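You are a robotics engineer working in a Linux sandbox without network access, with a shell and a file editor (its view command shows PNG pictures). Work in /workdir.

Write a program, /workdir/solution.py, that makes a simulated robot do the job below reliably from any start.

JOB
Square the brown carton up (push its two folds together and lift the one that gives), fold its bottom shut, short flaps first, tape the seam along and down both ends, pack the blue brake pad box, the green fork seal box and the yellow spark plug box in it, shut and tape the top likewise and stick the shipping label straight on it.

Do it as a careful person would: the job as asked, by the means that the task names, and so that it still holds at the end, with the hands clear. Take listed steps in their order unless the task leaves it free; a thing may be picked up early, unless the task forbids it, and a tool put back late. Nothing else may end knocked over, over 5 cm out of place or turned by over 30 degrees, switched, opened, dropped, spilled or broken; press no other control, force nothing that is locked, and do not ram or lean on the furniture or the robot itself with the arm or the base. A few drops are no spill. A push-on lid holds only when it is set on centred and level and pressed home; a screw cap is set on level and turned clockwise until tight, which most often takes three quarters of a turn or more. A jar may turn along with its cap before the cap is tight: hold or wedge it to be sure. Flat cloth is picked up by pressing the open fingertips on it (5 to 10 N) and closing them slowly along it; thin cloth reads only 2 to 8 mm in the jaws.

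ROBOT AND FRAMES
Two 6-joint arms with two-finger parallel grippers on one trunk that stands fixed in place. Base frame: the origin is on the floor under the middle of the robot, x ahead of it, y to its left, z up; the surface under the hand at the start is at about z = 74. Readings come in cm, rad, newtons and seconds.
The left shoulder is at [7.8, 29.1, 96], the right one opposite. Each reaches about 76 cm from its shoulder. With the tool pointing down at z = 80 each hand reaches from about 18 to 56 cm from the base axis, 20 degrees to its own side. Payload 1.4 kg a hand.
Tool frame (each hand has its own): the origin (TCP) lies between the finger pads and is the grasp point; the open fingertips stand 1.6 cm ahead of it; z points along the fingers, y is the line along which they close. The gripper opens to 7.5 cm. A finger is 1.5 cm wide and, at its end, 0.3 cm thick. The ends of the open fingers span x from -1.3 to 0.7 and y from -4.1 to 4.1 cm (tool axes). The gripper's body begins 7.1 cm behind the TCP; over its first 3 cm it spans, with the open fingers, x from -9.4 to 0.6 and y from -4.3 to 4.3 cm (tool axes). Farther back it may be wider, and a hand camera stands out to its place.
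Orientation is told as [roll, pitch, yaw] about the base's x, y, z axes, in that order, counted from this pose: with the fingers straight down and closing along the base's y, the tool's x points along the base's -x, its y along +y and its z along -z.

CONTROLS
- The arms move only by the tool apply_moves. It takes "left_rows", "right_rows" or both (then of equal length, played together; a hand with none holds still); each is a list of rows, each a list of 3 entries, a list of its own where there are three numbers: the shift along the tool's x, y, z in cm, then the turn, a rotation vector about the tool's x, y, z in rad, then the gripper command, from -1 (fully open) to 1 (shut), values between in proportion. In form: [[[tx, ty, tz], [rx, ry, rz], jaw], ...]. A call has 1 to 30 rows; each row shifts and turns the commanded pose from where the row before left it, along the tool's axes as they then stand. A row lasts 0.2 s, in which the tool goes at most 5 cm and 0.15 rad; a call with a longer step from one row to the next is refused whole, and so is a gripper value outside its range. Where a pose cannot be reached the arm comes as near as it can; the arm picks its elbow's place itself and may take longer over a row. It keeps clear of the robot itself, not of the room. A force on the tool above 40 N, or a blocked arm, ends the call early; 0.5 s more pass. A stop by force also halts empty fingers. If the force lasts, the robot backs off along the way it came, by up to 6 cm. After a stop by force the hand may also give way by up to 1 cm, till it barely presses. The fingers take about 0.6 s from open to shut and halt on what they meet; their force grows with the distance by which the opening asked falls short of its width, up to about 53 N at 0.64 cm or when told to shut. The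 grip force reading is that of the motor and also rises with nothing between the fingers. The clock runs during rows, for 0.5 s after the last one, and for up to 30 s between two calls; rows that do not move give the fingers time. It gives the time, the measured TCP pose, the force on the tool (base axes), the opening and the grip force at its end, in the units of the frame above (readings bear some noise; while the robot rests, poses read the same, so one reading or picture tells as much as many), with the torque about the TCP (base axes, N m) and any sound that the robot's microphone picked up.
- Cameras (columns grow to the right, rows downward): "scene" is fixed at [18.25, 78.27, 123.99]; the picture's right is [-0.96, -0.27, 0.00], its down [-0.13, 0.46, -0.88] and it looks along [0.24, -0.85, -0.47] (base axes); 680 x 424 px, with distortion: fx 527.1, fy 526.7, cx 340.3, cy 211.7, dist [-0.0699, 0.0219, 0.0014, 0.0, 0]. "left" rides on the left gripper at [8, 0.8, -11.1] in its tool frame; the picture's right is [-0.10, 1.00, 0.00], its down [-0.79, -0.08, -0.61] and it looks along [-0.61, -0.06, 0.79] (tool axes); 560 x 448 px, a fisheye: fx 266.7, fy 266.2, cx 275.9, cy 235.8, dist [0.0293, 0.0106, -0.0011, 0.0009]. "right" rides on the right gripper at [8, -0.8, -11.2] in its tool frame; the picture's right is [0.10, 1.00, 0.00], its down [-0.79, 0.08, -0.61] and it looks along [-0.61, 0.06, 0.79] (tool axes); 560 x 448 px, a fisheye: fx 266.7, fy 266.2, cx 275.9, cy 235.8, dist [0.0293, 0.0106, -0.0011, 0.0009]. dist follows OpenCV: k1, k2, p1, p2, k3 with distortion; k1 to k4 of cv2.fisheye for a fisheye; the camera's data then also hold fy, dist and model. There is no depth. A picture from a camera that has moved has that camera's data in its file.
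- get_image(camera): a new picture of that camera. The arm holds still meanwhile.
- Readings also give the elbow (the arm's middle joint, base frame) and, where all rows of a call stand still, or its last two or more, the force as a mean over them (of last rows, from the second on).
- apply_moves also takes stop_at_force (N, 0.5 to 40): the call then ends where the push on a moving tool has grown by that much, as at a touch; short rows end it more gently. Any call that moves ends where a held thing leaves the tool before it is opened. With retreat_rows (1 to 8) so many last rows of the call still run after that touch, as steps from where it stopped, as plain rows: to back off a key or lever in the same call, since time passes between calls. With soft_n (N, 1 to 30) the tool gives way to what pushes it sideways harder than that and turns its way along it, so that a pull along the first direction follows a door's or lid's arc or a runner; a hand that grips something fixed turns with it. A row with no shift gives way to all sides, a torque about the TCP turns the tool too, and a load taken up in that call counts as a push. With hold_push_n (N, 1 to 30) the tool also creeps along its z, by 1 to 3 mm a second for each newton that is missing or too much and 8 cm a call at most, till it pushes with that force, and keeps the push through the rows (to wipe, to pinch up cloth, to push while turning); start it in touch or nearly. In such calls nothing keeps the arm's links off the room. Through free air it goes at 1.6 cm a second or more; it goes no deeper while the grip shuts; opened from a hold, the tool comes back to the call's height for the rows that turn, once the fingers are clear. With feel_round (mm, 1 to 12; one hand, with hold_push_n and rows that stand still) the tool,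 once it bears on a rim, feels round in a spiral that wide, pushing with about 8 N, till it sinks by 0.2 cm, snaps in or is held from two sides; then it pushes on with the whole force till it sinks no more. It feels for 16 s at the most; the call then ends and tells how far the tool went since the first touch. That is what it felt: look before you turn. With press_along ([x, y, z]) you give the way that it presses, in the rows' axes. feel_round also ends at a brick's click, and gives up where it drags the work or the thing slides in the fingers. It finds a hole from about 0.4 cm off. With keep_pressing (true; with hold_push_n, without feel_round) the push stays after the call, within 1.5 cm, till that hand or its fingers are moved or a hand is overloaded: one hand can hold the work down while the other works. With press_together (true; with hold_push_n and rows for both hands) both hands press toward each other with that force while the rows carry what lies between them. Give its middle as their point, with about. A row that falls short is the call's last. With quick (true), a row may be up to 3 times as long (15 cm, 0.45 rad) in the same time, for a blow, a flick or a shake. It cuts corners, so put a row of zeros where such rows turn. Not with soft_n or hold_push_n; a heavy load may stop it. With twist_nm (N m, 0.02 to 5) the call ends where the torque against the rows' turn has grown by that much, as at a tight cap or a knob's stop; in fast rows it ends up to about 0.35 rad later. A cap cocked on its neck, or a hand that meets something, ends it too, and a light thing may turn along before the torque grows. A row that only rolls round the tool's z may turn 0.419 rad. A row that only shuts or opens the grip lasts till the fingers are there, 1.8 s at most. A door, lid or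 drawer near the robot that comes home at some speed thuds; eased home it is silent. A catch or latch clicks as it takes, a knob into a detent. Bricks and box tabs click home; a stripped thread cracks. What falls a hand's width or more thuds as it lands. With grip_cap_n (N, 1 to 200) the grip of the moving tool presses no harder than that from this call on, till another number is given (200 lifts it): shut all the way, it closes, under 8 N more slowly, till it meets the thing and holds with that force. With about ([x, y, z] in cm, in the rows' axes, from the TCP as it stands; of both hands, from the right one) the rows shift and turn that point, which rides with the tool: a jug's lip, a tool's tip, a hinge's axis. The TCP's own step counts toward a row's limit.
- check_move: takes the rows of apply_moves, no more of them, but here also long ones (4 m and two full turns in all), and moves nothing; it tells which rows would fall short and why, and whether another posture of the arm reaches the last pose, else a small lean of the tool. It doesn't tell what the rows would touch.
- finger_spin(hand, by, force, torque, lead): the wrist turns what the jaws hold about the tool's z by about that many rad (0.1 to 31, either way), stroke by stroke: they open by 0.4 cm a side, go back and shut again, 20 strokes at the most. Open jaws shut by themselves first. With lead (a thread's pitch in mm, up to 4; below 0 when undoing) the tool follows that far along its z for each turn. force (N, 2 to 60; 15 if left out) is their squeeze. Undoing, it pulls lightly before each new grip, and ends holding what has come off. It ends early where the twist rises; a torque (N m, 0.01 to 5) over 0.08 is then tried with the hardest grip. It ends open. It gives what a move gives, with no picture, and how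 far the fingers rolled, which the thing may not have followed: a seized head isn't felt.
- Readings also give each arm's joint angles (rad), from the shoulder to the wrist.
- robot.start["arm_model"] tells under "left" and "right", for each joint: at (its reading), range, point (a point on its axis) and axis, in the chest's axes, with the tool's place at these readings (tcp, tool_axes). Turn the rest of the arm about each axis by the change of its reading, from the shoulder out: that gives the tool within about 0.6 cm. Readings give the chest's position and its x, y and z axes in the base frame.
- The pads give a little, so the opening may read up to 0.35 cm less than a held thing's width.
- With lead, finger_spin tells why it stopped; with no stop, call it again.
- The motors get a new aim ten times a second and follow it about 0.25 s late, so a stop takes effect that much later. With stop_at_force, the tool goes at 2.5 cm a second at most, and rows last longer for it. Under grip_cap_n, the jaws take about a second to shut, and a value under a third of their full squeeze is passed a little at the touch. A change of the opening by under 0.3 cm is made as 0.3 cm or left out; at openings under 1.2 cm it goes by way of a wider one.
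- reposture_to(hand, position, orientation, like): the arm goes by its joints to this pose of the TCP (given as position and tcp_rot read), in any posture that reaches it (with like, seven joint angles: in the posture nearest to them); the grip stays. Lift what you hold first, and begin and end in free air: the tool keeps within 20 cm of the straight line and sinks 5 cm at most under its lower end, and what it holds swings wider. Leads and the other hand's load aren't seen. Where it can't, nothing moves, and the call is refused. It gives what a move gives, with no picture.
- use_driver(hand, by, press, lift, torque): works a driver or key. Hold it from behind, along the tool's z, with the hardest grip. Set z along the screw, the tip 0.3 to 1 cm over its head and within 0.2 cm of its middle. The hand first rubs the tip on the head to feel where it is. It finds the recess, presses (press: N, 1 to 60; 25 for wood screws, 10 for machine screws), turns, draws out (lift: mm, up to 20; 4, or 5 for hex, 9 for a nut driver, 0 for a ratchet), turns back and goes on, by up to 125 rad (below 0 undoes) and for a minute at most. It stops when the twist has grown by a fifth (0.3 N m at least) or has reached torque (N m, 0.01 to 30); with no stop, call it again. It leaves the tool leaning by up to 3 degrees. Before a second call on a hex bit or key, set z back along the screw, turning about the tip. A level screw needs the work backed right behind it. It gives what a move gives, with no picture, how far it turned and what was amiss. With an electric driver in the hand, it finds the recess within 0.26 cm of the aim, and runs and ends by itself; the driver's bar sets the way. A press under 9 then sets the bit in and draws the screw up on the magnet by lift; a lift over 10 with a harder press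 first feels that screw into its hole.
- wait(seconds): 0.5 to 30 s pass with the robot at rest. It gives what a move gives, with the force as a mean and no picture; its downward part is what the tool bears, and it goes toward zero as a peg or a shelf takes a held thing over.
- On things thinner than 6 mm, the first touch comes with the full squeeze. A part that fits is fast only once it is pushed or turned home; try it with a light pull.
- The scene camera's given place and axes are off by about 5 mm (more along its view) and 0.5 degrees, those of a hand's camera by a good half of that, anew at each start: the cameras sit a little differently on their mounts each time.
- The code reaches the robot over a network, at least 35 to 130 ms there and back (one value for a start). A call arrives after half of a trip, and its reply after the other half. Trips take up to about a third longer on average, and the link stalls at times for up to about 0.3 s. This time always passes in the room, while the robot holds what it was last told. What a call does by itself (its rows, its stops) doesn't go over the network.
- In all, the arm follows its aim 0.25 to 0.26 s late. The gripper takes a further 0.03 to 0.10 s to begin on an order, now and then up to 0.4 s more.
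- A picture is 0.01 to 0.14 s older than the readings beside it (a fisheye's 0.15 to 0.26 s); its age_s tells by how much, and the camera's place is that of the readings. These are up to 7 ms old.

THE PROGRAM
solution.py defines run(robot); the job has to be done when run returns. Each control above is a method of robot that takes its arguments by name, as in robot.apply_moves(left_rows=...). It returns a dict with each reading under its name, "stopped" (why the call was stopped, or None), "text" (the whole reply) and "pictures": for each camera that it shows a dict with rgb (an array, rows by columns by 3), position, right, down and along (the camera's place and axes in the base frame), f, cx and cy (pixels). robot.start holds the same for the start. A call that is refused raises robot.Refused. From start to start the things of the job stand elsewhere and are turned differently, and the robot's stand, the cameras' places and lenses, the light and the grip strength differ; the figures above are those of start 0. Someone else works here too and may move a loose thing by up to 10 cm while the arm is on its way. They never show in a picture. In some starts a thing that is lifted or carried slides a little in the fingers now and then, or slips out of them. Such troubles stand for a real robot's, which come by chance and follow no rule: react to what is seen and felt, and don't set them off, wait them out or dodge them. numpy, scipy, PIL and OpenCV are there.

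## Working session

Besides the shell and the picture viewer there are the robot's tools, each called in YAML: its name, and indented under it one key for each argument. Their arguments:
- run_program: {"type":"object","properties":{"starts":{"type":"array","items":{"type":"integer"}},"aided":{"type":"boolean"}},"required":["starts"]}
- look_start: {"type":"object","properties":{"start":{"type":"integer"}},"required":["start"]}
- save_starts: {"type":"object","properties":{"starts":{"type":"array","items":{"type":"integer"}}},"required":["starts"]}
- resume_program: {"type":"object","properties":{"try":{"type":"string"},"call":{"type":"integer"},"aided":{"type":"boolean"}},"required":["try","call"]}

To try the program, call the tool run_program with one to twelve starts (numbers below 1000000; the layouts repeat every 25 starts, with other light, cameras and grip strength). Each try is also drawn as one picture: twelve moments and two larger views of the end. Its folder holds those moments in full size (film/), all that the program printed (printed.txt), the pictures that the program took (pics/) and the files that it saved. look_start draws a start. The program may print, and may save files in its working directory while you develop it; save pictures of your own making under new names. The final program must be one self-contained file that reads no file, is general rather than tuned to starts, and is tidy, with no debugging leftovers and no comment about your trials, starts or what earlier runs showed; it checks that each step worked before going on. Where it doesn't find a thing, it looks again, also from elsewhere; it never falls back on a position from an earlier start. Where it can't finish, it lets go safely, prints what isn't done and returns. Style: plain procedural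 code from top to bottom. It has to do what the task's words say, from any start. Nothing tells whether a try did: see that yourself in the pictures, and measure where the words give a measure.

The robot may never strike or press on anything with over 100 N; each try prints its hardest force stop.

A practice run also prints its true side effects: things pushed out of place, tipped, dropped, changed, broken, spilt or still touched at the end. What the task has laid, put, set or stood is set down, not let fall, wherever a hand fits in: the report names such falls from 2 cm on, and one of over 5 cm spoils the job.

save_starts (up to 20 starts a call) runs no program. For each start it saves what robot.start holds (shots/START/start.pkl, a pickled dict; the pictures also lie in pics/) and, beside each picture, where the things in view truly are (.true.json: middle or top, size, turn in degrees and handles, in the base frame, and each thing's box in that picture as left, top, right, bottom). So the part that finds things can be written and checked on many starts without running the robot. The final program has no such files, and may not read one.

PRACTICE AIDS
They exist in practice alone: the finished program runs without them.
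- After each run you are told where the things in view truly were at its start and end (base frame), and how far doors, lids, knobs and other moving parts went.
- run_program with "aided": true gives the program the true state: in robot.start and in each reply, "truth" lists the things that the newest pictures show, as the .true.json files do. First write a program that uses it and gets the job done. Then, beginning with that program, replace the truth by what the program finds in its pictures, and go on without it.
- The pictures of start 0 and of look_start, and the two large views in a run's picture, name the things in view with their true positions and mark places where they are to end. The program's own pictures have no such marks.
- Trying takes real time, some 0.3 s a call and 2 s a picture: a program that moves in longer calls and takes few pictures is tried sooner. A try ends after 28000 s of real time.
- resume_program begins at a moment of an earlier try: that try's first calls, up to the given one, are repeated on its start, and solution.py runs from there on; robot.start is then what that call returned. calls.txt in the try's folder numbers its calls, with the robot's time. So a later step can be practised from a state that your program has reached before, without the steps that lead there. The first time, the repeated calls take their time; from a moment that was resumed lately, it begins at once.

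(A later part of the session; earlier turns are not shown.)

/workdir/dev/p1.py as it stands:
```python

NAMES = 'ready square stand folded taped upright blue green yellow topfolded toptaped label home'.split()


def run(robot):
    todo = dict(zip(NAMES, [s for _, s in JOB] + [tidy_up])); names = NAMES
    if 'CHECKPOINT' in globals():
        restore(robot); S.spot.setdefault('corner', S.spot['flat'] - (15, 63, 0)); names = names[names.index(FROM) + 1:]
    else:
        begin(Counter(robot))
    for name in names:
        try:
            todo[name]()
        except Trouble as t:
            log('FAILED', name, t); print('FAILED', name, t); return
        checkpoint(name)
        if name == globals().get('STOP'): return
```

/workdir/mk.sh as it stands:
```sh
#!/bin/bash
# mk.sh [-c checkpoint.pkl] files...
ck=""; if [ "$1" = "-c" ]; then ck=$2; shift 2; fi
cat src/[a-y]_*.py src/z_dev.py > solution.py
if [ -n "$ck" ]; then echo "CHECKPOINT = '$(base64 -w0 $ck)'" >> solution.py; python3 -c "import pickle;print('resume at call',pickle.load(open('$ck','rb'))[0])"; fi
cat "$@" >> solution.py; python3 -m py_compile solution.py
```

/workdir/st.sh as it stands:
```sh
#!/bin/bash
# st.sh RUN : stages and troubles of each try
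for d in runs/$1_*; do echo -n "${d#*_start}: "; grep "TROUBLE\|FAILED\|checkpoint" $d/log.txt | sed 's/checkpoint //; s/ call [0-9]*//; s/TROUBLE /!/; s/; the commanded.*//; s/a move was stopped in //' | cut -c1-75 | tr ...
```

```bash
cd /workdir; ./st.sh 140 | cut -c1-220
```

```text
600: ready;square;stand;folded;!row 30 (right hand): the arm was blocked;!row 30 (right hand): the arm was blocked;!row 30 (right hand): the arm was blocked;!row 30 (right hand): the arm was blocked;FAILED taped row 30 (
601: ready;square;stand;folded;taped;upright;blue;green;yellow;topfolded;toptaped;label;home;
603: ready;square;stand;folded;!row 7 (right hand): the held thing left the tool;!the tape gun has moved;!there is no room to take the tape gun;!there is no room to take the tape gun;FAILED taped there is no room to take
605: ready;!a finger does not come down beside the carton's fold;!row 6 (left hand): the arm was blocked (hand on something outside);!a finger does not come down beside the carton's fold;!row 6 (left hand): the arm was b
609: ready;square;stand;folded;taped;upright;blue;green;yellow;topfolded;!row 6 (right hand): the held thing left the tool;!the tape gun's handle is not between the fingers;toptaped;label;home;
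613: ready;square;stand;!the carton has moved;folded;taped;upright;blue;green;yellow;topfolded;toptaped;label;home;
616: ready;square;stand;folded;taped;upright;blue;green;yellow;topfolded;toptaped;label;home;
618: ready;square;stand;folded;taped;upright;blue;green;yellow;topfolded;toptaped;label;home;
619: ready;square;stand;folded;taped;upright;blue;!the green box has moved;!the green box has moved;green;yellow;topfolded;toptaped;label;home;
620: ready;square;stand;!a short flap does not give;folded;taped;upright;blue;green;yellow;topfolded;toptaped;label;home;
621: ready;square;stand;folded;taped;upright;blue;green;!the yellow box has moved;yellow;topfolded;toptaped;label;home;
622: ready;square;stand;folded;taped;upright;blue;green;!row 5 (right hand): the held thing left the tool;yellow;topfolded;toptaped;label;home;
```

```bash
cd /workdir; wc -l src/*.py; cat lg.sh st.sh go.sh
```

```text
   131 src/a_geom.py
   323 src/b_arm.py
   223 src/c_plan.py
   282 src/c_see.py
    92 src/d_cal.py
   223 src/d_find.py
   306 src/e_carton.py
   180 src/f_flaps.py
   374 src/g_tape.py
   181 src/h_pack.py
   114 src/i_label.py
    69 src/y_run.py
    95 src/z_dev.py
  2593 total
#!/bin/bash
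# lg.sh run [from-pattern] [lines]
f=$(ls -d runs/$1* | head -1)/log.txt
if [ -n "$2" ]; then sed -n "/$2/,\$p" $f; else cat $f; fi | sed 's/  */ /g; s/\[ /[/g; s/ \]/]/g' | cut -c1-${W:-190} | head -${3:-70}
#!/bin/bash
# st.sh RUN : stages and troubles of each try
for d in runs/$1_*; do echo -n "${d#*_start}: "; grep "TROUBLE\|FAILED\|checkpoint" $d/log.txt | sed 's/checkpoint //; s/ call [0-9]*//; s/TROUBLE /!/; s/; the commanded.*//; s/a move was stopped in //' | cut -c1-75 | tr '\n' ';'; echo; done
#!/bin/bash
# go.sh [run/ck_name.pkl | -] [stop] [extra dev files]
ck=$1; stop=$2; shift 2
if [ "$ck" = "-" ]; then ./mk.sh dev/p1.py "$@"; else f=$(ls runs/${ck%%:*}*/ck_${ck##*:}.pkl | head -1); ./mk.sh -c $f dev/p1.py "$@"; echo "FROM = '${ck##*:}'" >> solution.py; dirname $f; fi
echo "STOP = '$stop'" >> solution.py
```

```bash
cd /workdir; cat src/g_tape.py
```

```text
# ---------------------------------------------------------------- the tape gun

# The gun is carried about in a grip from behind the handle, but taping needs the reverse grip.
HANDLE = vec(-19.5, 3.2, 0)
WORK_GRIP = (HANDLE, tool(180, -20))
GUN_POINTS = filled([corners(b) for b in GUN], 2.0)
ROLLER = 1.15
END = LONG / 2 + BOARD + ROLLER
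BEAR, NONE = 2.4, (0, 0, 0)


def gripping(gun, grip, up=0.0):
    return within(gun, *grip[0]) + up * EZ, gun[1] @ grip[1]


def in_tool(grip, points):
    return (points - grip[0]) @ grip[1]


def handle_grip(along, pitch, rolled, side):
    """A grip on the handle, this far along the gun. To reach far, the hand may lean aside, and then grips a little higher."""
    side = np.sign(side) * np.clip(abs(side) - 6, 0, 30)
    return vec(along, HANDLE[1] * S.up, abs(side) / 28), tool(0, pitch, rolled, side)


def note_gun(x, up):
    S.spot["gun"], S.up, S.room["gun"] = x, up, carried(upright(*x, GUN_HIGH), mirrored(GUN, up))


def seek_gun(x, y):
    """Look for the gun round a place, from elsewhere if need be."""
    S.room.pop("gun", None)
    for turned, reach in ((0, 15), (30, 20), (-20, 24), (10, 30)):
        zone = corners(block((x - reach, x + reach), (y - 0.8 * reach, y + 0.8 * reach), (GUN_HIGH, GUN_HIGH)))
        found = find_gun(watch("right", zone, reach, 12 + reach, turned), around(x, y, reach + 18))
        if found:
            return note_gun(*found)
    raise Trouble("the tape gun was not found")


def locate_gun():
    """Find the gun again, and turn it over if it has fallen on its back."""
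    for _ in range(5):
        seek_gun(*within(upright(*S.spot["gun"], 0), -14, 3 * S.up, 0)[:2])
        if S.up > 0:
            return
        turn_gun_over()
    raise Trouble("the tape gun stays overturned")


def hold_gun(grip):
    S.grip = grip
    carry("right", "gun", in_tool(grip, GUN_POINTS * (1, S.up, 1)), (4.5, in_tool(grip, vec(-13, 4.5 * S.up, 0))))
    S.push["right"] = (S.push["right"][0], in_tool(grip, np.zeros(3)))


def grasp_gun(grip, force=200):
    approach("right", gripping(upright(*S.spot["gun"], GUN_HIGH), grip, 6), OPEN)
    x, share = fit_gun(look("right"), S.spot["gun"], S.up)
    log("gun again", x - S.spot["gun"], share)
    if share < 0.35:
        raise Trouble("the tape gun has moved")
    move(v=1, right=gripping(upright(*x, GUN_HIGH), grip))
    settle("right")
    if not shut("right", force, 1.5, 2.8):
        raise Trouble("the tape gun's handle is not between the fingers")
    S.spot["gun"] = x
    S.spot.setdefault("home", x)
    del S.room["gun"]


def take_gun(grip):
    grasp_gun(grip)
    hold_gun(grip)
    move(v=1, right=shifted(S.aim["right"], 3 * EZ)); th('gun', ['right'])


def check_grip():
    """See by its red hub how far the gun has slid in the fingers."""
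    cam, (p, R) = look("right"), pose("right")
    Q = R @ S.grip[1].T
    build = lambda x: (carried((p - Q @ (S.grip[0] + (x[0], 0, x[1])), Q), GUN_RED[1:]), [cam])
    x, shares = fit(build, (0, 0), np.zeros(2), (1, 1), [hued(cam, RED, 17)], (40, 25, 12, 6, 4, 4), 0.4)
    log("grip", x, shares)
    if shares[0] > 0.3:
        hold_gun((S.grip[0] + (x[0], 0, x[1]), S.grip[1]))
    if opening("right") < 1.5 or shares[0] <= 0.3 or np.any(np.abs(S.grip[0] - HANDLE) > (2.5, 1, 0.9)):
        raise Trouble("the tape gun has slipped in the fingers")


def release_gun(x):
    """Press the gun onto the bench at x, y and heading, and let go of it."""
    gun = upright(*x, GUN_HIGH)
    S.push["right"] = (np.zeros(3), S.load["right"][1])
    move(v=0.5, right=gripping(gun, S.grip), push=dict(right=-(S.load["right"][0] + 0.5) * EZ)); th('put', ['right'])
    carry("right", None)
    S.push["right"] = (np.zeros(3), TIP)
    stay("right", n=5, gap=dict(right=OPEN))
    move(v=2, right=gripping(gun, S.grip, 6))
    note_gun(x, S.up)


def put_gun(x):
    travel("right", gripping(upright(*x, GUN_HIGH), S.grip, 3))
    settle("right")
    release_gun(x)


def drag_gun(far=10):
    """If the gun's handle lies far off and there is room, bear on the gun with both fingertips and drag it nearer."""
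    gun, blocks = upright(*S.spot["gun"], GUN_HIGH), surroundings("gun")
    top, shift = within(gun, -10.4, 4.5 * S.up, 2.6), lambda x: far * vec(cos(x[2]), sin(x[2]), 0)
    pose_at = lambda x, t, high=0: fingertips(top + t * shift(x) + high * EZ, EZ, tool(x[0], x[1]), 2)

    def judge(x):
        yield gun_room(S.spot["gun"] + shift(x), surroundings("gun", "table"), S.up, 0.5)
        for t, high in itertools.product((0, 1), (0, 4)):
            yield ease("right", pose_at(x, t, high), blocks, 2, mate("right"))

    away = (within(gun, HANDLE[0], 0, 0) - (6, -30, 0))[:2]
    x, worst = choose(judge, (heading(away), 25, heading(away) + 180), (15, 15, 25)); log('drag', x, worst)
    if norm(away) < 48 or worst < -0.3:
        return False
    approach("right", pose_at(x, 0, 4), 2)
    move(v=0.5, right=pose_at(x, 0), push=dict(right=-12 * EZ), lenient=2); th('pressed', ['right'])
    move(v=0.5, right=pose_at(x, 1), lenient=2); th('dragged', ['right'])
    note_gun(S.spot["gun"] + 0.7 * shift(x), S.up)
    let_go()
    return True


def spare_places(*headings):
    """Ways for the gun to lie at its resting place with these headings."""
    middle = within(upright(*S.spot["rest"], 0), -12, 4, 0)[:2]
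    places = (vec(*within(upright(*middle, a, 0), 12, -4 * S.up, 0)[:2], a) for a in headings)
    return [x for x in places if gun_room(x, surroundings("gun", "table"), S.up) > -0.5]


def shift_gun(*goals):
    """Carry the gun to the first of these places for which a grip serves; if none serves well, drag it nearer instead."""
    blocks, worst = surroundings("gun"), -1
    for goal, rolled in itertools.product(goals, (0, 180)):
        grip = lambda p: handle_grip(HANDLE[0] - np.clip(p[1], 0, 2), p[0], rolled, p[2])
        ways = list(itertools.product((upright(*S.spot["gun"], GUN_HIGH), upright(*goal, GUN_HIGH)), (6, 0)))
        p, worst = choose(lambda p: (ease("right", gripping(gun, grip(p), up), blocks, OPEN) for gun, up in ways), (20, 0, 0), (15, 1, 12)); log('take', rolled, p, worst)
        if worst > -0.3:
            break
    if worst < 0.3 and drag_gun():
        return
    if worst <= -0.3:
        raise Trouble("there is no room to take the tape gun")
    take_gun(grip(p))
    put_gun(goal)


def move_gun(x):
    """Set the gun down at x, y and heading, if need be by way of its resting place."""
    if not S.thing["right"]:
        locate_gun()
    for _ in range(4):
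        if S.thing["right"]:
            put_gun(x)
        else:
            shift_gun(x, S.spot["rest"], *spare_places(95, -70))
        locate_gun()
        if norm(S.spot["gun"][:2] - x[:2]) < 3 and abs(wrap(S.spot["gun"][2] - x[2])) < 8:
            return
    raise Trouble("the tape gun does not lie where it is wanted")


def gun_room(x, blocks, up=1, spare=0.0):
    """How well the gun would lie at x, y and heading: on the bench, and clear of the blocks."""
    gun = upright(*x, GUN_HIGH)
    inside = corners(*carried(gun, mirrored(GUN[:2], up))).min(0) - S.spot["corner"]
    free = clearance(gun[0] + GUN_POINTS * (1, up, 1) @ gun[1].T, blocks).min()
    return min(min(*inside[:2] / 2, free / 4) + spare, free - 1)


def handle_at(x):
    """The gun's x, y and heading, from those of its handle."""
    return vec(*within(upright(*x, 0), *-HANDLE)[:2], x[2])


def gun_rest(flat):
    """A place for the gun out of the carton's way, where it can be taken in either grip."""
    base, blocks = lying(*flat, 2), surroundings("gun", "carton", "table")
    busy = [(within(base, 0, -18, 0), base[1], vec(14, 8, 9))] + [(*upright(*S.spot[k], TABLE), vec(17, 13, 9)) for k in ("work", "turning")]

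    def judge(x):
        yield gun_room(handle_at(x), busy + blocks)
        for grip, up in itertools.product(((HANDLE, tool(0, 30)), WORK_GRIP), (0, 6)):
            yield ease("right", gripping(upright(*handle_at(x), GUN_HIGH), grip, up), blocks, OPEN)

    return handle_at(decide("set the gun down", judge, (flat[0] - 11, flat[1] - 50, 30), (5, 5, 15)))


def turn_gun_over(length=26.0, swing=60):
    """Take the overturned gun loosely by its handle's end and raise that till the gun hangs; grip hard, swing it on, and set it down
    the right way up. Where there is no room for that, shift the gun instead.
    The numbers are where the handle comes to lie, the hand's pitch and lean at the start, its pitch at the end, and where the gun hangs."""
    middle, yaw = within(upright(*S.spot["gun"], 0), -9, -HANDLE[1], 0), S.spot["gun"][2]
    rolled = 180 * (abs(wrap(yaw - heading(middle - (6, -30, 0)))) > 90)
    first = lambda x: handle_grip(-length, x[3], rolled, x[4])

    def grip(x, angle):
        point = vec(x[6] * sin(angle) - length, HANDLE[1], length * sin(min(90, 1.15 * angle)))
        return point, tool(0, x[5] - swing * max(0, angle / 45 - 1), 180 - rolled)

    def laying(x, angle, up=2.0):
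        return gripping(upright(*handle_at(x[:3]), GUN_HIGH), grip(x, angle), up)

    def raising(x, angle):
        start, top = gripping(upright(*S.spot["gun"], GUN_HIGH), first(x)), laying(x, 90)
        p, R = between(start, top, 1 - cos(angle))
        return vec(*p[:2], start[0][2] + (top[0][2] - start[0][2]) * sin(angle)), R

    blocks, things = surroundings("gun"), surroundings("gun", "table")

    def judge(x):
        yield (x[6] - 8) / 3
        yield ease("right", laying(x, 90), blocks, 2.2)
        yield gun_room(handle_at(x[:3]), things, spare=0.3)
        for goal in (raising(x, 0), shifted(raising(x, 0), 6 * EZ), laying(x, 0, 0), laying(x, 0, 6)):
            yield ease("right", goal, blocks, OPEN)
        for goal in (raising(x, 35), raising(x, 65), laying(x, 65), laying(x, 45), laying(x, 20)):
            yield ease("right", goal, blocks, 2.2)

    seeds = [(*middle[:2], yaw + d, 0, 0, 20, 15) for d in (180, 135, 225)]
    x, worst = max((choose(judge, seed, (7, 7, 25, 25, 12, 20, 6)) for seed in seeds), key=lambda f: f[1]); log('turn over', x, worst)
    travel("left", PARK["left"])
    if worst < -0.3:
        return shift_gun(*spare_places(-20, 20, -125, 95, 55))
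    grasp_gun(first(x), 12)
    S.grip = grip(x, 0)
    for load, angles in ((2.5, np.linspace(0, 65, 30)), (4.5, np.linspace(65, 90, 20))):
        carry("right", "gun", load=(load, np.zeros(3)))
        play(dict(right=[raising(x, angle) for angle in angles])); th('raised', ['right'])
    rest(2)
    stay("right", n=6, grip_cap_n=200)
    S.up = 1
    hold_gun(S.grip)
    play(dict(right=[laying(x, angle) for angle in np.linspace(90, 40, 25)])); th('swung', ['right'])
    carry("right", "gun", load=(0.5, np.zeros(3)))
    play(dict(right=[laying(x, angle, 1) for angle in np.linspace(40, 0, 30)]), grip_cap_n=30); th('laid', ['right'])
    release_gun(handle_at(x[:3]))


# ---------------------------------------------------------------- taping

def taping(along, high, lean):
    """The tool's pose with the roller's axis this far along the seam and this high over the carton's top.
    At the ends the roller turns to lie flat on the walls."""
    u, v = -EZ * cos(lean) - EY * sin(lean), EZ * sin(lean) - EY * cos(lean)
    skew = np.clip(88.5 - S.shape[0], -3.5, 2) * np.clip((abs(along) - 10.2) / 2, 0, 1)
    return world(gripping((along * EY + (TOP + high) * EZ, rot(EZ, skew) @ np.column_stack([u, v, np.cross(u, v)])), S.grip))


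def roll(*legs):
    """Take the roller through legs (along, high, lean, force, rows). Where it presses, the left hand, if it is on the carton,
    bears down hard meanwhile. Gives the number of times that the tape was heard to pay out."""
    path, forces = [S.aim["right"]], [S.push["right"][0]]
    for along, high, lean, force, n in legs:
        path += line(path[-1], taping(along, high, lean), n)
        forces += list(np.linspace(forces[-1], way(*force), n + 1)[1:])
    S.heard, light = [], S.push["left"][0]
    if np.any(light) and norm(forces, axis=1).max() > 3:
        hard = light * np.interp(range(len(path) + 7), (-1, 3, len(path) + 2, len(path) + 6), (1, BEAR, BEAR, 1))[:, None]
        play(dict(left=[S.aim["left"]], right=path[:1] * 3 + path + path[-1:] * 4),
             dict(left=hard, right=np.array(forces[:1] * 3 + forces + forces[-1:] * 4)), lenient=1)
    else:
        play(dict(right=path[1:]), dict(right=np.array(forces[1:])), lenient=1)
    G = world((np.zeros(3), np.eye(3)))[1]
    log('roll', legs[-1][:3], G.T @ miss("right"), np.round(G.T @ S.last['right_contact_force']), G.T @ miss("left"), truth().get('brown carton', {}).get('centre'), trail('left'))
    if "snap" in S.heard:
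        raise Trouble("the tape parted too soon")
    return S.heard.count("rip")


def tape_end(side, lean, start, stop):
    """Roll the tape onto an end wall between two depths, and note by the roller where the wall then stands."""
    for force in (5.5, 7):
        roll((side * (END + 0.8), -start, lean, NONE, 4))
        settle("right")
        push, along = vec(0, -side * force, 0), side * END
        taken = roll((along, -start, lean, NONE, 2), (along, -start, lean, push, 3), (along, -stop, lean, push, 10), (along, -stop, lean, 2.2 * unit(push), 3))
        note_carton(shifted(S.place, way(0, miss("right") @ way(0, 1, 0), 0)), S.shape)
        roll((along + side * 0.8, -stop, lean, NONE, 4))
        if taken:
            return
    raise Trouble("the tape does not take on an end of the carton")


def press_shut():
    """Press both long flaps down with the left hand astride the seam."""
    pose_at = lambda x, high: world(at(vec(0, 5, TOP + high), tool(-90, x[0]), TIP))
    blocks = surroundings("carton") + carton_with({FAR: 90, NEAR: 90})
    x = decide("press the flaps shut", lambda x: (ease("left", pose_at(x, high), blocks, OPEN, touching=True) for high in (0, 7)), (25,), (8,))
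    approach("left", pose_at(x, 7), OPEN)
    confirm()
    move(v=1, left=pose_at(x, 3.8))
    force = bearable("left", pose_at(x, 0), -9 * EZ)
    move(v=0.4, left=pose_at(x, 1.5), gap=dict(left=6), push=dict(left=0.8 * force), lenient=2); th('p2', ['left'])
    play(dict(left=line(pose_at(x, 1.5), pose_at(x, 0), 4) + [pose_at(x, 0)] * 9), dict(left=np.outer(np.interp(range(13), (0, 4, 8, 11), (1, 1.7, 1.7, 1)), force)),
         dict(left=4.2), lenient=2); th('p3', ['left']); log('force', force)


def lift_left():
    stay("left", push=dict(left=np.zeros(3)))
    move(v=1, left=shifted(S.aim["left"], 4 * EZ - S.aim["left"][1][:, 2]))
    travel("left", PARK["left"])


def steady(tail, lean):
    """Bear on the top beyond the seam with the flanks of the left fingers, leaving the left end free for the gun."""
    pose_at = lambda x, high=0: fingertips(world((vec(x[2], x[3], TOP + high), np.eye(3)))[0], EZ, tool(x[0], x[1]), 2.5)
    guns = [figure("right", taping(*a, lean)) for a in ((END + 1, -tail), (END + 1, ROLLER + 0.6), (END, -1), (9, ROLLER))]
    blocks = surroundings()

    def judge(x):
        yield (6.4 - x[2]) / 0.8
        yield (9.5 - x[3]) / 2
        yield (x[1] - 62) / 10
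        for gun in guns:
            yield ease("left", pose_at(x), blocks, 2.5, gun, True)
            yield ease("left", leading("left", pose_at(x), -8 * BEAR * EZ), ROBOT, 2.5, [part[gun[2] != 1] for part in gun[:2]])
        yield ease("left", pose_at(x, 4), blocks, 2.5, mate("left"), True)

    x = decide("steady the carton", judge, (heading(way(0, -1, 0)) - 35, 76, 5.3, 7), (20, 8, 1, 3))
    approach("left", pose_at(x, 4), 2.5)
    confirm(2.5)
    move(v=0.5, left=pose_at(x), push=dict(left=bearable("left", pose_at(x), -9 * EZ)), lenient=2); th('steady')


def tape(tail, lean=45):
    """Run the gun's roller up the right end, along the seam and down the left end, and pull away to part the tape."""
    if S.thing["right"]:
        put_gun(S.spot["rest"])
    to_work((FAR, NEAR))
    locate_gun()
    if min(ease("right", gripping(upright(*S.spot["gun"], GUN_HIGH), WORK_GRIP, up), surroundings("gun"), OPEN) for up in (0, 6)) < -0.3:
        move_gun(S.spot["rest"])
    take_gun(WORK_GRIP)
    travel("right", taping(-END - 4, -tail, 0))
    press_shut()
    check_grip()
    tape_end(-1, 0, tail, 1.2); th('end', ['left'])
    if miss("left")[2] > 1.3:
        raise Trouble("the long flaps do not shut")
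    roll((-END - 0.8, ROLLER + 0.8, 0, NONE, 5), (-10, ROLLER + 0.8, 0, NONE, 6))
    settle("right")
    down = (0, 0, -6)
    if roll((-10, ROLLER, 0, down, 4), (-2.5, ROLLER, 0, down, 13)) < 2:
        raise Trouble("the tape does not take on the seam")
    note_flaps({FAR: 90, NEAR: 90})
    lift_left()
    roll((4, ROLLER, 25, down, 13)); th('top')
    steady(tail, lean)
    check_grip()
    if not roll((10.2, ROLLER, lean, down, 13), (10.2, ROLLER + 0.7, lean, NONE, 3)):
        raise Trouble("the tape does not take on the seam")
    roll((END + 0.8, ROLLER + 0.7, lean, NONE, 6))
    tape_end(1, lean, 1.2, tail + 0.3); th('end')
    lift_left()
    S.heard = []
    move(v=1, right=taping(END + 10, 1 - tail, lean)); th('cut')
    if "snap" not in S.heard:
        raise Trouble("the tape was not heard to part")
    put_gun(S.spot["rest"])
    survey((FAR, NEAR))
    if min(S.shape[2][FAR], S.shape[2][NEAR]) < 80:
        raise Trouble("the tape does not hold the flaps shut")
    note_flaps({FAR: 90, NEAR: 90})
```

```bash
cd /workdir; ./lg.sh 140_start600 "checkpoint folded" 110
```

```text
checkpoint folded call 390
== tape 5.8
carton [0.03 0. 0. 92.55 48.65 48.39] [0.95 0.85 0.97] [0.93 0.93 0.99] err [-0.77 0.24 0.] spread 0.04 sq 87.6
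gun 1 [49.11 -51.89 26.9] 0.78 0.74 0.96
gun again [-0.08 -0.1 0.36] 0.7682926829268293
gun #406 [39.7, -27.7, 86.6] -55.0 90 bb=47 fb=47 lb=94 rb=94 bt=1 ft=1 lw=88 R[30.8 -58.2 78.5] e[0.2 -0.3 0.2] F[0 0 -6] g2.2 d2.9/5
 !! 407 ['1.1/2', '24.7/68'] stopped in row 30 (right hand): the arm was blocked; the commanded pose is now the measured one
regain left True 0.0/0
regain right True 1.8/4
TROUBLE a move was stopped in row 30 (right hand): the arm was blocked; the commanded pose is now the measured one
== tape 5.8
put #411 [39.7, -27.7, 86.6] -55.0 90 bb=47 fb=47 lb=94 rb=94 bt=1 ft=1 lw=88 R[31.2 -57.9 75.5] e[0.2 -0.3 0.2] F[0 0 2] g2.2 d1.6/3
carton [-0.13 0.1 0. 92.87 49.11 48.37] [0.96 0.7 0.91] [0.96 0.92 0.99] err [-0.9 0.34 0.] spread 0.06 sq 87.6
gun 1 [49.73 -52.17 26.33] 0.78 0.79 0.95
gun again [-0.13 0.24 0.56] 0.7317073170731707
gun #432 [39.7, -27.7, 86.6] -55.0 90 bb=47 fb=47 lb=94 rb=94 bt=1 ft=1 lw=88 R[31.2 -57.9 78.4] e[0.1 -0.1 0.1] F[0 -1 -7] g2.2 d3.2/5
 !! 433 ['0.7/2', '24.5/68'] stopped in row 30 (right hand): the arm was blocked; the commanded pose is now the measured one
regain left True 0.0/0
regain right True 1.5/3
TROUBLE a move was stopped in row 30 (right hand): the arm was blocked; the commanded pose is now the measured one
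== tape 5.8
put #440 [39.7, -27.7, 86.6] -55.0 90 fb=47 lb=94 rb=94 bt=1 ft=1 rw=88 R[31.2 -57.9 75.6] e[0.2 -0.3 0.3] F[-1 -1 1] g2.2 d1.7/3
carton [0.24 0.05 0.14 93.13 48.24 46.95] [0.92 0.72 0.93] [0.97 0.91 1.] err [-0.66 0.38 0.] spread 0.07 sq 87.6
gun 1 [49.88 -52.13 27.05] 0.79 0.76 0.96
gun again [-0.09 -0.14 0.37] 0.7317073170731707
gun #462 [39.7, -27.7, 86.6] -55.0 90 bb=47 fb=47 lb=94 rb=94 bt=1 ft=1 lw=88 R[31.5 -58.6 78.3] e[0.2 -0.3 -0.] F[0 1 -6] g2.2 d3.1/5
 !! 463 ['0.6/1', '24.7/68'] stopped in row 30 (right hand): the arm was blocked; the commanded pose is now the measured one
regain left True 0.0/0
regain right True 1.6/3
TROUBLE a move was stopped in row 30 (right hand): the arm was blocked; the commanded pose is now the measured one
== tape 5.8
put #468 [39.7, -27.7, 86.6] -55.0 90 fb=47 lb=94 rb=94 bt=1 ft=1 rw=88 R[31.2 -57.8 75.7] e[0.2 -0.1 0.4] F[0 0 3] g2.2 d1.7/3
carton [0.01 -0. 0.02 93.08 48.3 47.1] [0.89 0.7 0.94] [0.96 0.92 0.99] err [-0.64 0.38 0.] spread 0.07 sq 87.6
gun 1 [49.89 -51.9 26.52] 0.8 0.78 0.96
gun again [-0.05 -0.05 0.5] 0.7560975609756098
gun #491 [39.7, -27.7, 86.6] -55.0 90 bb=47 fb=47 lb=94 rb=94 ft=1 lw=88 R[31.4 -58. 78.3] e[0.1 -0.2 -0.] F[-1 0 -6] g2.2 d3.3/6
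 !! 492 ['0.6/1', '24.7/68'] stopped in row 30 (right hand): the arm was blocked; the commanded pose is now the measured one
regain left True 0.0/0
regain right True 1.6/3
TROUBLE a move was stopped in row 30 (right hand): the arm was blocked; the commanded pose is now the measured one
FAILED taped a move was stopped in row 30 (right hand): the arm was blocked; the commanded pose is now the measured one
```

```bash
cd /workdir; cat src/c_plan.py; sed -n 405,409p runs/140_start600/calls.txt | cut -c1-400; ls runs/140_start600
```

```text
# ---------------------------------------------------------------- planning

ROBOT = [block((-15, 15.5), (-40, 40), (60, 89)), block((-8, 5), (-5, 5), (89, 170))]
SHOULDER = {"left": block((3, 9), (27, 33), (89, 98)), "right": block((3, 9), (-33, -27), (89, 98))}
PARK = {"left": (vec(27, 36, 100), tool(15, 15)), "right": (vec(27, -44, 100), tool(-25, 15))}


def filled(parts, step):
    """Points all through convex sets of points."""
    points = np.vstack([np.linspace(a, b, int(norm(b - a) / 0.7) + 2) for part in parts for i, a in enumerate(part) for b in part[:i]])
    return points[np.unique(np.round(points / step), axis=0, return_index=True)[1]]


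@functools.lru_cache(None)
def skin(gap):
    """Points all over the hand, in the tool's axes."""
    parts = hand_parts((np.zeros(3), np.eye(3)), gap)
    return np.vstack([filled(parts[:2], 1.3), filled(parts[2:], 2.0), *parts])


def figure(hand, goal, gap=None):
    """Points of the arm and the hand (as it is, or empty at this opening); the thickness at each; the room wanted round each;
    the margin to the joints' limits."""
    q, margin = solve(hand, goal)
    knees = skeleton(hand, q)
    gap, held = (max(S.gap[hand], opening(hand) * bool(S.thing[hand])), S.held[hand]) if gap is None else (gap, S.held[hand][:0])
    own = np.vstack([skin(round(gap, 1)), held])
    arm = np.vstack([np.linspace(a, b, n) for a, b, n in zip(knees, knees[1:], (9, 2, 9, 3, 2))])
    wanted = np.r_[np.clip((1.6 - own[:, 2]) / 7, 0.25, 1.5), np.full(len(arm), 2.0)]
    wanted[len(own) - len(held):len(own)] = 1.0
    return np.vstack([goal[0] + own @ goal[1].T, arm]), np.r_[np.zeros(len(own)), np.full(len(arm), 4.0)], wanted, margin


def other(hand):
    return HANDS[hand == "left"]


def surroundings(*but):
    return ROBOT + [b for name, blocks in S.room.items() if name not in but for b in blocks]


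def ease(hand, goal, blocks, gap=None, beside=None, touching=False, berth=0.0):
    """How freely the arm stands at a pose: 1 or more is ample, below 0 it is out of reach or hits something.
    Where it is touching, the fingertips do not count. Where it is only passing, with a berth, the joints' limits do not."""
    points, thick, wanted, margin = figure(hand, goal, gap)
    if margin < 0.03:
        return (margin - 0.03) * 10 - 1
    keep = wanted > 0.25 if touching else wanted > 0
    points, thick, wanted = points[keep], thick[keep], np.maximum(wanted[keep], berth)
    near = [b for b in blocks if norm(b[0] - goal[0]) < norm(b[2]) + 45] or ROBOT
    free = min(((clearance(points, near) - thick) / wanted).min(), (margin - 0.03) / 0.22 + 9 * (berth > 0),
               (clearance(points[thick == 0], [SHOULDER[hand]]).min() - 3.5) / 2.5)
    if beside is not None:
        mine, theirs = ((np.arange(len(t)) % 2 == 0) | (t > 0) for t in (thick, beside[1]))
        gaps = cdist(points[mine], beside[0][theirs]) - 1.5 * (thick[mine, None] + beside[1][theirs])
        free = min(free, gaps.min() / 2.5)
    return free


def choose(judge, middle, spread, tries=400, dear=0.1):
    """The numbers near middle for which the worst of the eases that judge yields is best, and that ease."""
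    middle, spread, rng = np.array(middle, float), np.array(spread, float), np.random.default_rng(0)
    best, worth, worst = middle, -np.inf, None
    for k in range(tries):
        noise = spread * rng.normal(size=middle.shape) * (k > 0)
        x = middle + noise if k < tries / 3 else best + noise * 0.08 ** (k / tries) * (rng.random(middle.shape) < 0.6)
        cost, low = dear * np.mean(((x - middle) / spread) ** 2), 1.0
        for value in judge(x) if low - cost > worth else ():
            low = min(low, value)
            if low - cost <= worth:
                break
        if low - cost > worth:
            best, worth, worst = x, low - cost, low
    return best, worst


def decide(what, judge, middle, spread, least=-0.3):
    x, worst = choose(judge, middle, spread)
    log("decide", what, x, round(float(worst), 2))
    if worst < least:
        raise Trouble(f"there is no room to {what}")
    return x


def mate(hand):
    return figure(other(hand), S.aim[other(hand)])


def plan(what, hand, pose_at, keys, blocks_at, gap_at, seeds, spread, beside_at=None):
    """Plan how a hand goes through pose_at(numbers, t), with numbers chosen at the keys of t, the first key first.
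    The search begins at each of the seeds. Gives route(t)."""
    spread, (blocks_at, beside_at) = np.array(spread, float), map(functools.lru_cache(None), (blocks_at, beside_at or (lambda t: mate(hand))))
    free = lambda x, t: ease(hand, pose_at(x, t), blocks_at(t), gap_at(t), beside_at(t), touching=True)
    low, found = -np.inf, None
    for first in sorted((choose(lambda x: [free(x, keys[0])], seed, spread, 200) for seed in seeds), key=lambda f: -f[1]):
        chosen, worst = {}, 1.0
        for t in keys:
            near = min(chosen, key=lambda k: abs(k - t), default=t)
            start = chosen.get(near, first[0])
            chosen[t], value = choose(lambda x: (free(*a) for a in ((x, t), ((x + start) / 2, (t + near) / 2))), start, spread / 1.5, 300)
            worst = min(worst, value)
        low, found = max((low, found), (worst, chosen), key=lambda f: f[0])
        if low > 0.7:
            break
    log("plan", what, round(float(low), 2), *[f"{t:.0f}:{found[t].round().astype(int).tolist()}" for t in sorted(found)])
    if low < -0.2:
        raise Trouble(f"there is no room to {what}")
    ts = sorted(found)
    return lambda t: pose_at(vec(*(np.interp(t, ts, column) for column in np.array([found[k] for k in ts]).T)), t)


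def leaning(x):
    """Tool axes from a tilt about x, a tilt about y and a heading."""
    return turn((x[0], x[1], 0)) @ tool(x[2])


def find_way(free, q0, q1, enough):
    """Joint angles that lead from q0 to q1 with each measure of free(q) enough, or near the ends no less than there; or None."""
    e0, e1 = free(q0) - 0.05, free(q1) - 0.05
    fits = lambda q: np.all(free(q) >= np.minimum(enough, np.minimum(e0 + 3 * np.abs(q - q0).max(), e1 + 3 * np.abs(q - q1).max())))

    def clear(a, b):
        n = int(np.abs(b - a).max() / 0.06) + 2
        return all(fits(a + (b - a) * t) for t in sorted(np.arange(1, n) / n, key=lambda t: (t * 7.3) % 1))

    if clear(q0, q1):
        return [q0, q1]
    rng, trees = np.random.default_rng(0), ([[q0]], [[q1]])
    for k in range(1200):
        mine, theirs = trees[k % 2], trees[1 - k % 2]
        branch = mine[rng.integers(len(mine))]
        q = branch[-1] + rng.normal(size=6) * vec(0.2, 0.3, 0.25, 0.3, 0.3, 0.5) * rng.uniform(0.3, 1.6)
        if np.all((q > LIMITS[:, 0] + 0.1) & (q < LIMITS[:, 1] - 0.1)) and q[2] > CRANK + 0.3 and free(q).min() > enough and clear(branch[-1], q):
            mine.append(branch + [q])
            near = min(theirs, key=lambda b: norm(b[-1] - q))
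            if clear(q, near[-1]):
                way = (mine[-1] + near[::-1])[::1 - 2 * (k % 2)]
                for i in range(len(way) - 2, 0, -1):
                    if clear(way[i - 1], way[i + 1]):
                        del way[i]
                return way
    return None


def travel(hand, goal, gap=None):
    """Go through free air to a pose, round whatever stands in the way: by a wide berth if there is room for one."""
    blocks, beside = surroundings(), mate(hand)
    q0, (q1, margin) = solve(hand, S.aim[hand])[0], solve(hand, goal)
    if margin < 0.01:
        log("REACH", hand, q1, goal[0])
        raise Trouble(f"a place is out of the {hand} hand's reach")
    for berths, enough in (((0.25, 2.5), 1.15), ((0.25, 1.2), 1.15), ((0.25,), 0.5)):
        free = lambda q: vec(*(min(ease(hand, calibrated(hand, q, S.cal[hand]), blocks, g, beside, berth=b) for g in {None, gap}) for b in berths))
        way = find_way(free, q0, q1, enough)
        if way:
            break
        log('   no way', hand, berths, free(q0), free(q1))
    else:
        raise Trouble(f"the {hand} hand finds no free way")
    path = [calibrated(hand, q, S.cal[hand]) for a, b in zip(way, way[1:])
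            for q in np.linspace(a, b, int(np.abs(b - a).max() / 0.075) + 3)[1:]]
    play({hand: path + [goal]}, gap=None if gap is None else {hand: gap})
    regain(hand)


def make_room(hand, *goals):
    """Park the other hand if it is in the way of these poses."""
    if min(ease(hand, goal, ROBOT, OPEN, mate(hand)) - ease(hand, goal, ROBOT, OPEN) for goal in goals) < -0.01:
        travel(other(hand), PARK[other(hand)])


def approach(hand, goal, gap=None, point=TIP):
    """Travel to a pose and come to rest there, ready to push with a point of the tool."""
    travel(hand, goal, gap)
    S.push[hand] = (np.zeros(3), point)
    settle(hand)


def empty_hands():
    """The hands that carry nothing, the one that reaches farther across first."""
    return sorted((hand for hand in HANDS if not S.thing[hand]), key=lambda hand: side_of(hand) * (S.aim[hand][0][1] + 15))


def let_go():
    """Where a hand is near something: stop pushing, open it if it carries nothing, and draw it back a little."""
    near = [hand for hand in HANDS if np.any(S.push[hand][0]) or ease(hand, pose(hand), surroundings()[len(ROBOT):], berth=5) < 1]
    for hand in sorted(near, key=opening, reverse=True):
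        with contextlib.suppress(Trouble):
            p, R = pose(hand)
            move(n=4, push={hand: np.zeros(3)}, gap={} if S.thing[hand] else {hand: min(OPEN, opening(hand) + 2)}, **{hand: (p, R)})
            ways = [(p + far * unit(way), R) for far in (5, 2.5) for way in (-R[:, 2], EZ - R[:, 2], EZ, EZ - EX)]
            move(v=1, **{hand: max(ways, key=lambda goal: min(0.3, ease(hand, goal, surroundings("carton"), None, mate(hand), berth=0.25)))})


def attempt(step, *args, tries=4):
    """Do a step; where it goes wrong, let go and begin it afresh."""
    for left in reversed(range(tries)):
        try:
            log("==", step.__name__, *[a for a in args if np.ndim(a) == 0] if not any(isinstance(a, tuple) for a in args) else "")
            return step(*args)
        except Trouble as trouble:
            log("TROUBLE", trouble)
            let_go()
            if not left:
                raise
            for hand in empty_hands() if left < tries - 1 else ():
                with contextlib.suppress(Trouble):
                    travel(hand, PARK[hand])


def foremost(normal, R, gap=0.0):
    """The point of the fingertips that first meets a face (tool axes)."""
    corners = TIP + np.array([(x, y * (gap / 2 + 0.3), 0) for x in (-0.8, 0.8) for y in (-1, 1)])
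    heights = corners @ R.T @ normal
    weights = np.exp((heights.min() - heights) / 0.15)
    return weights @ corners / weights.sum()


def fingertips(place, normal, R, gap=0.0):
    """The pose in which the fingertips touch a face at a place."""
    return at(place, R, foremost(normal, R, gap))
405 778.8 s apply_moves
406 780.0 s apply_moves
407 787.3 s apply_moves
408 788.1 s reposture_to
409 788.9 s reposture_to
calls.txt
cams.pkl
ck_folded.pkl
ck_ready.pkl
ck_square.pkl
ck_stand.pkl
film
film.png
log.txt
pics
printed.txt
solution.py
```

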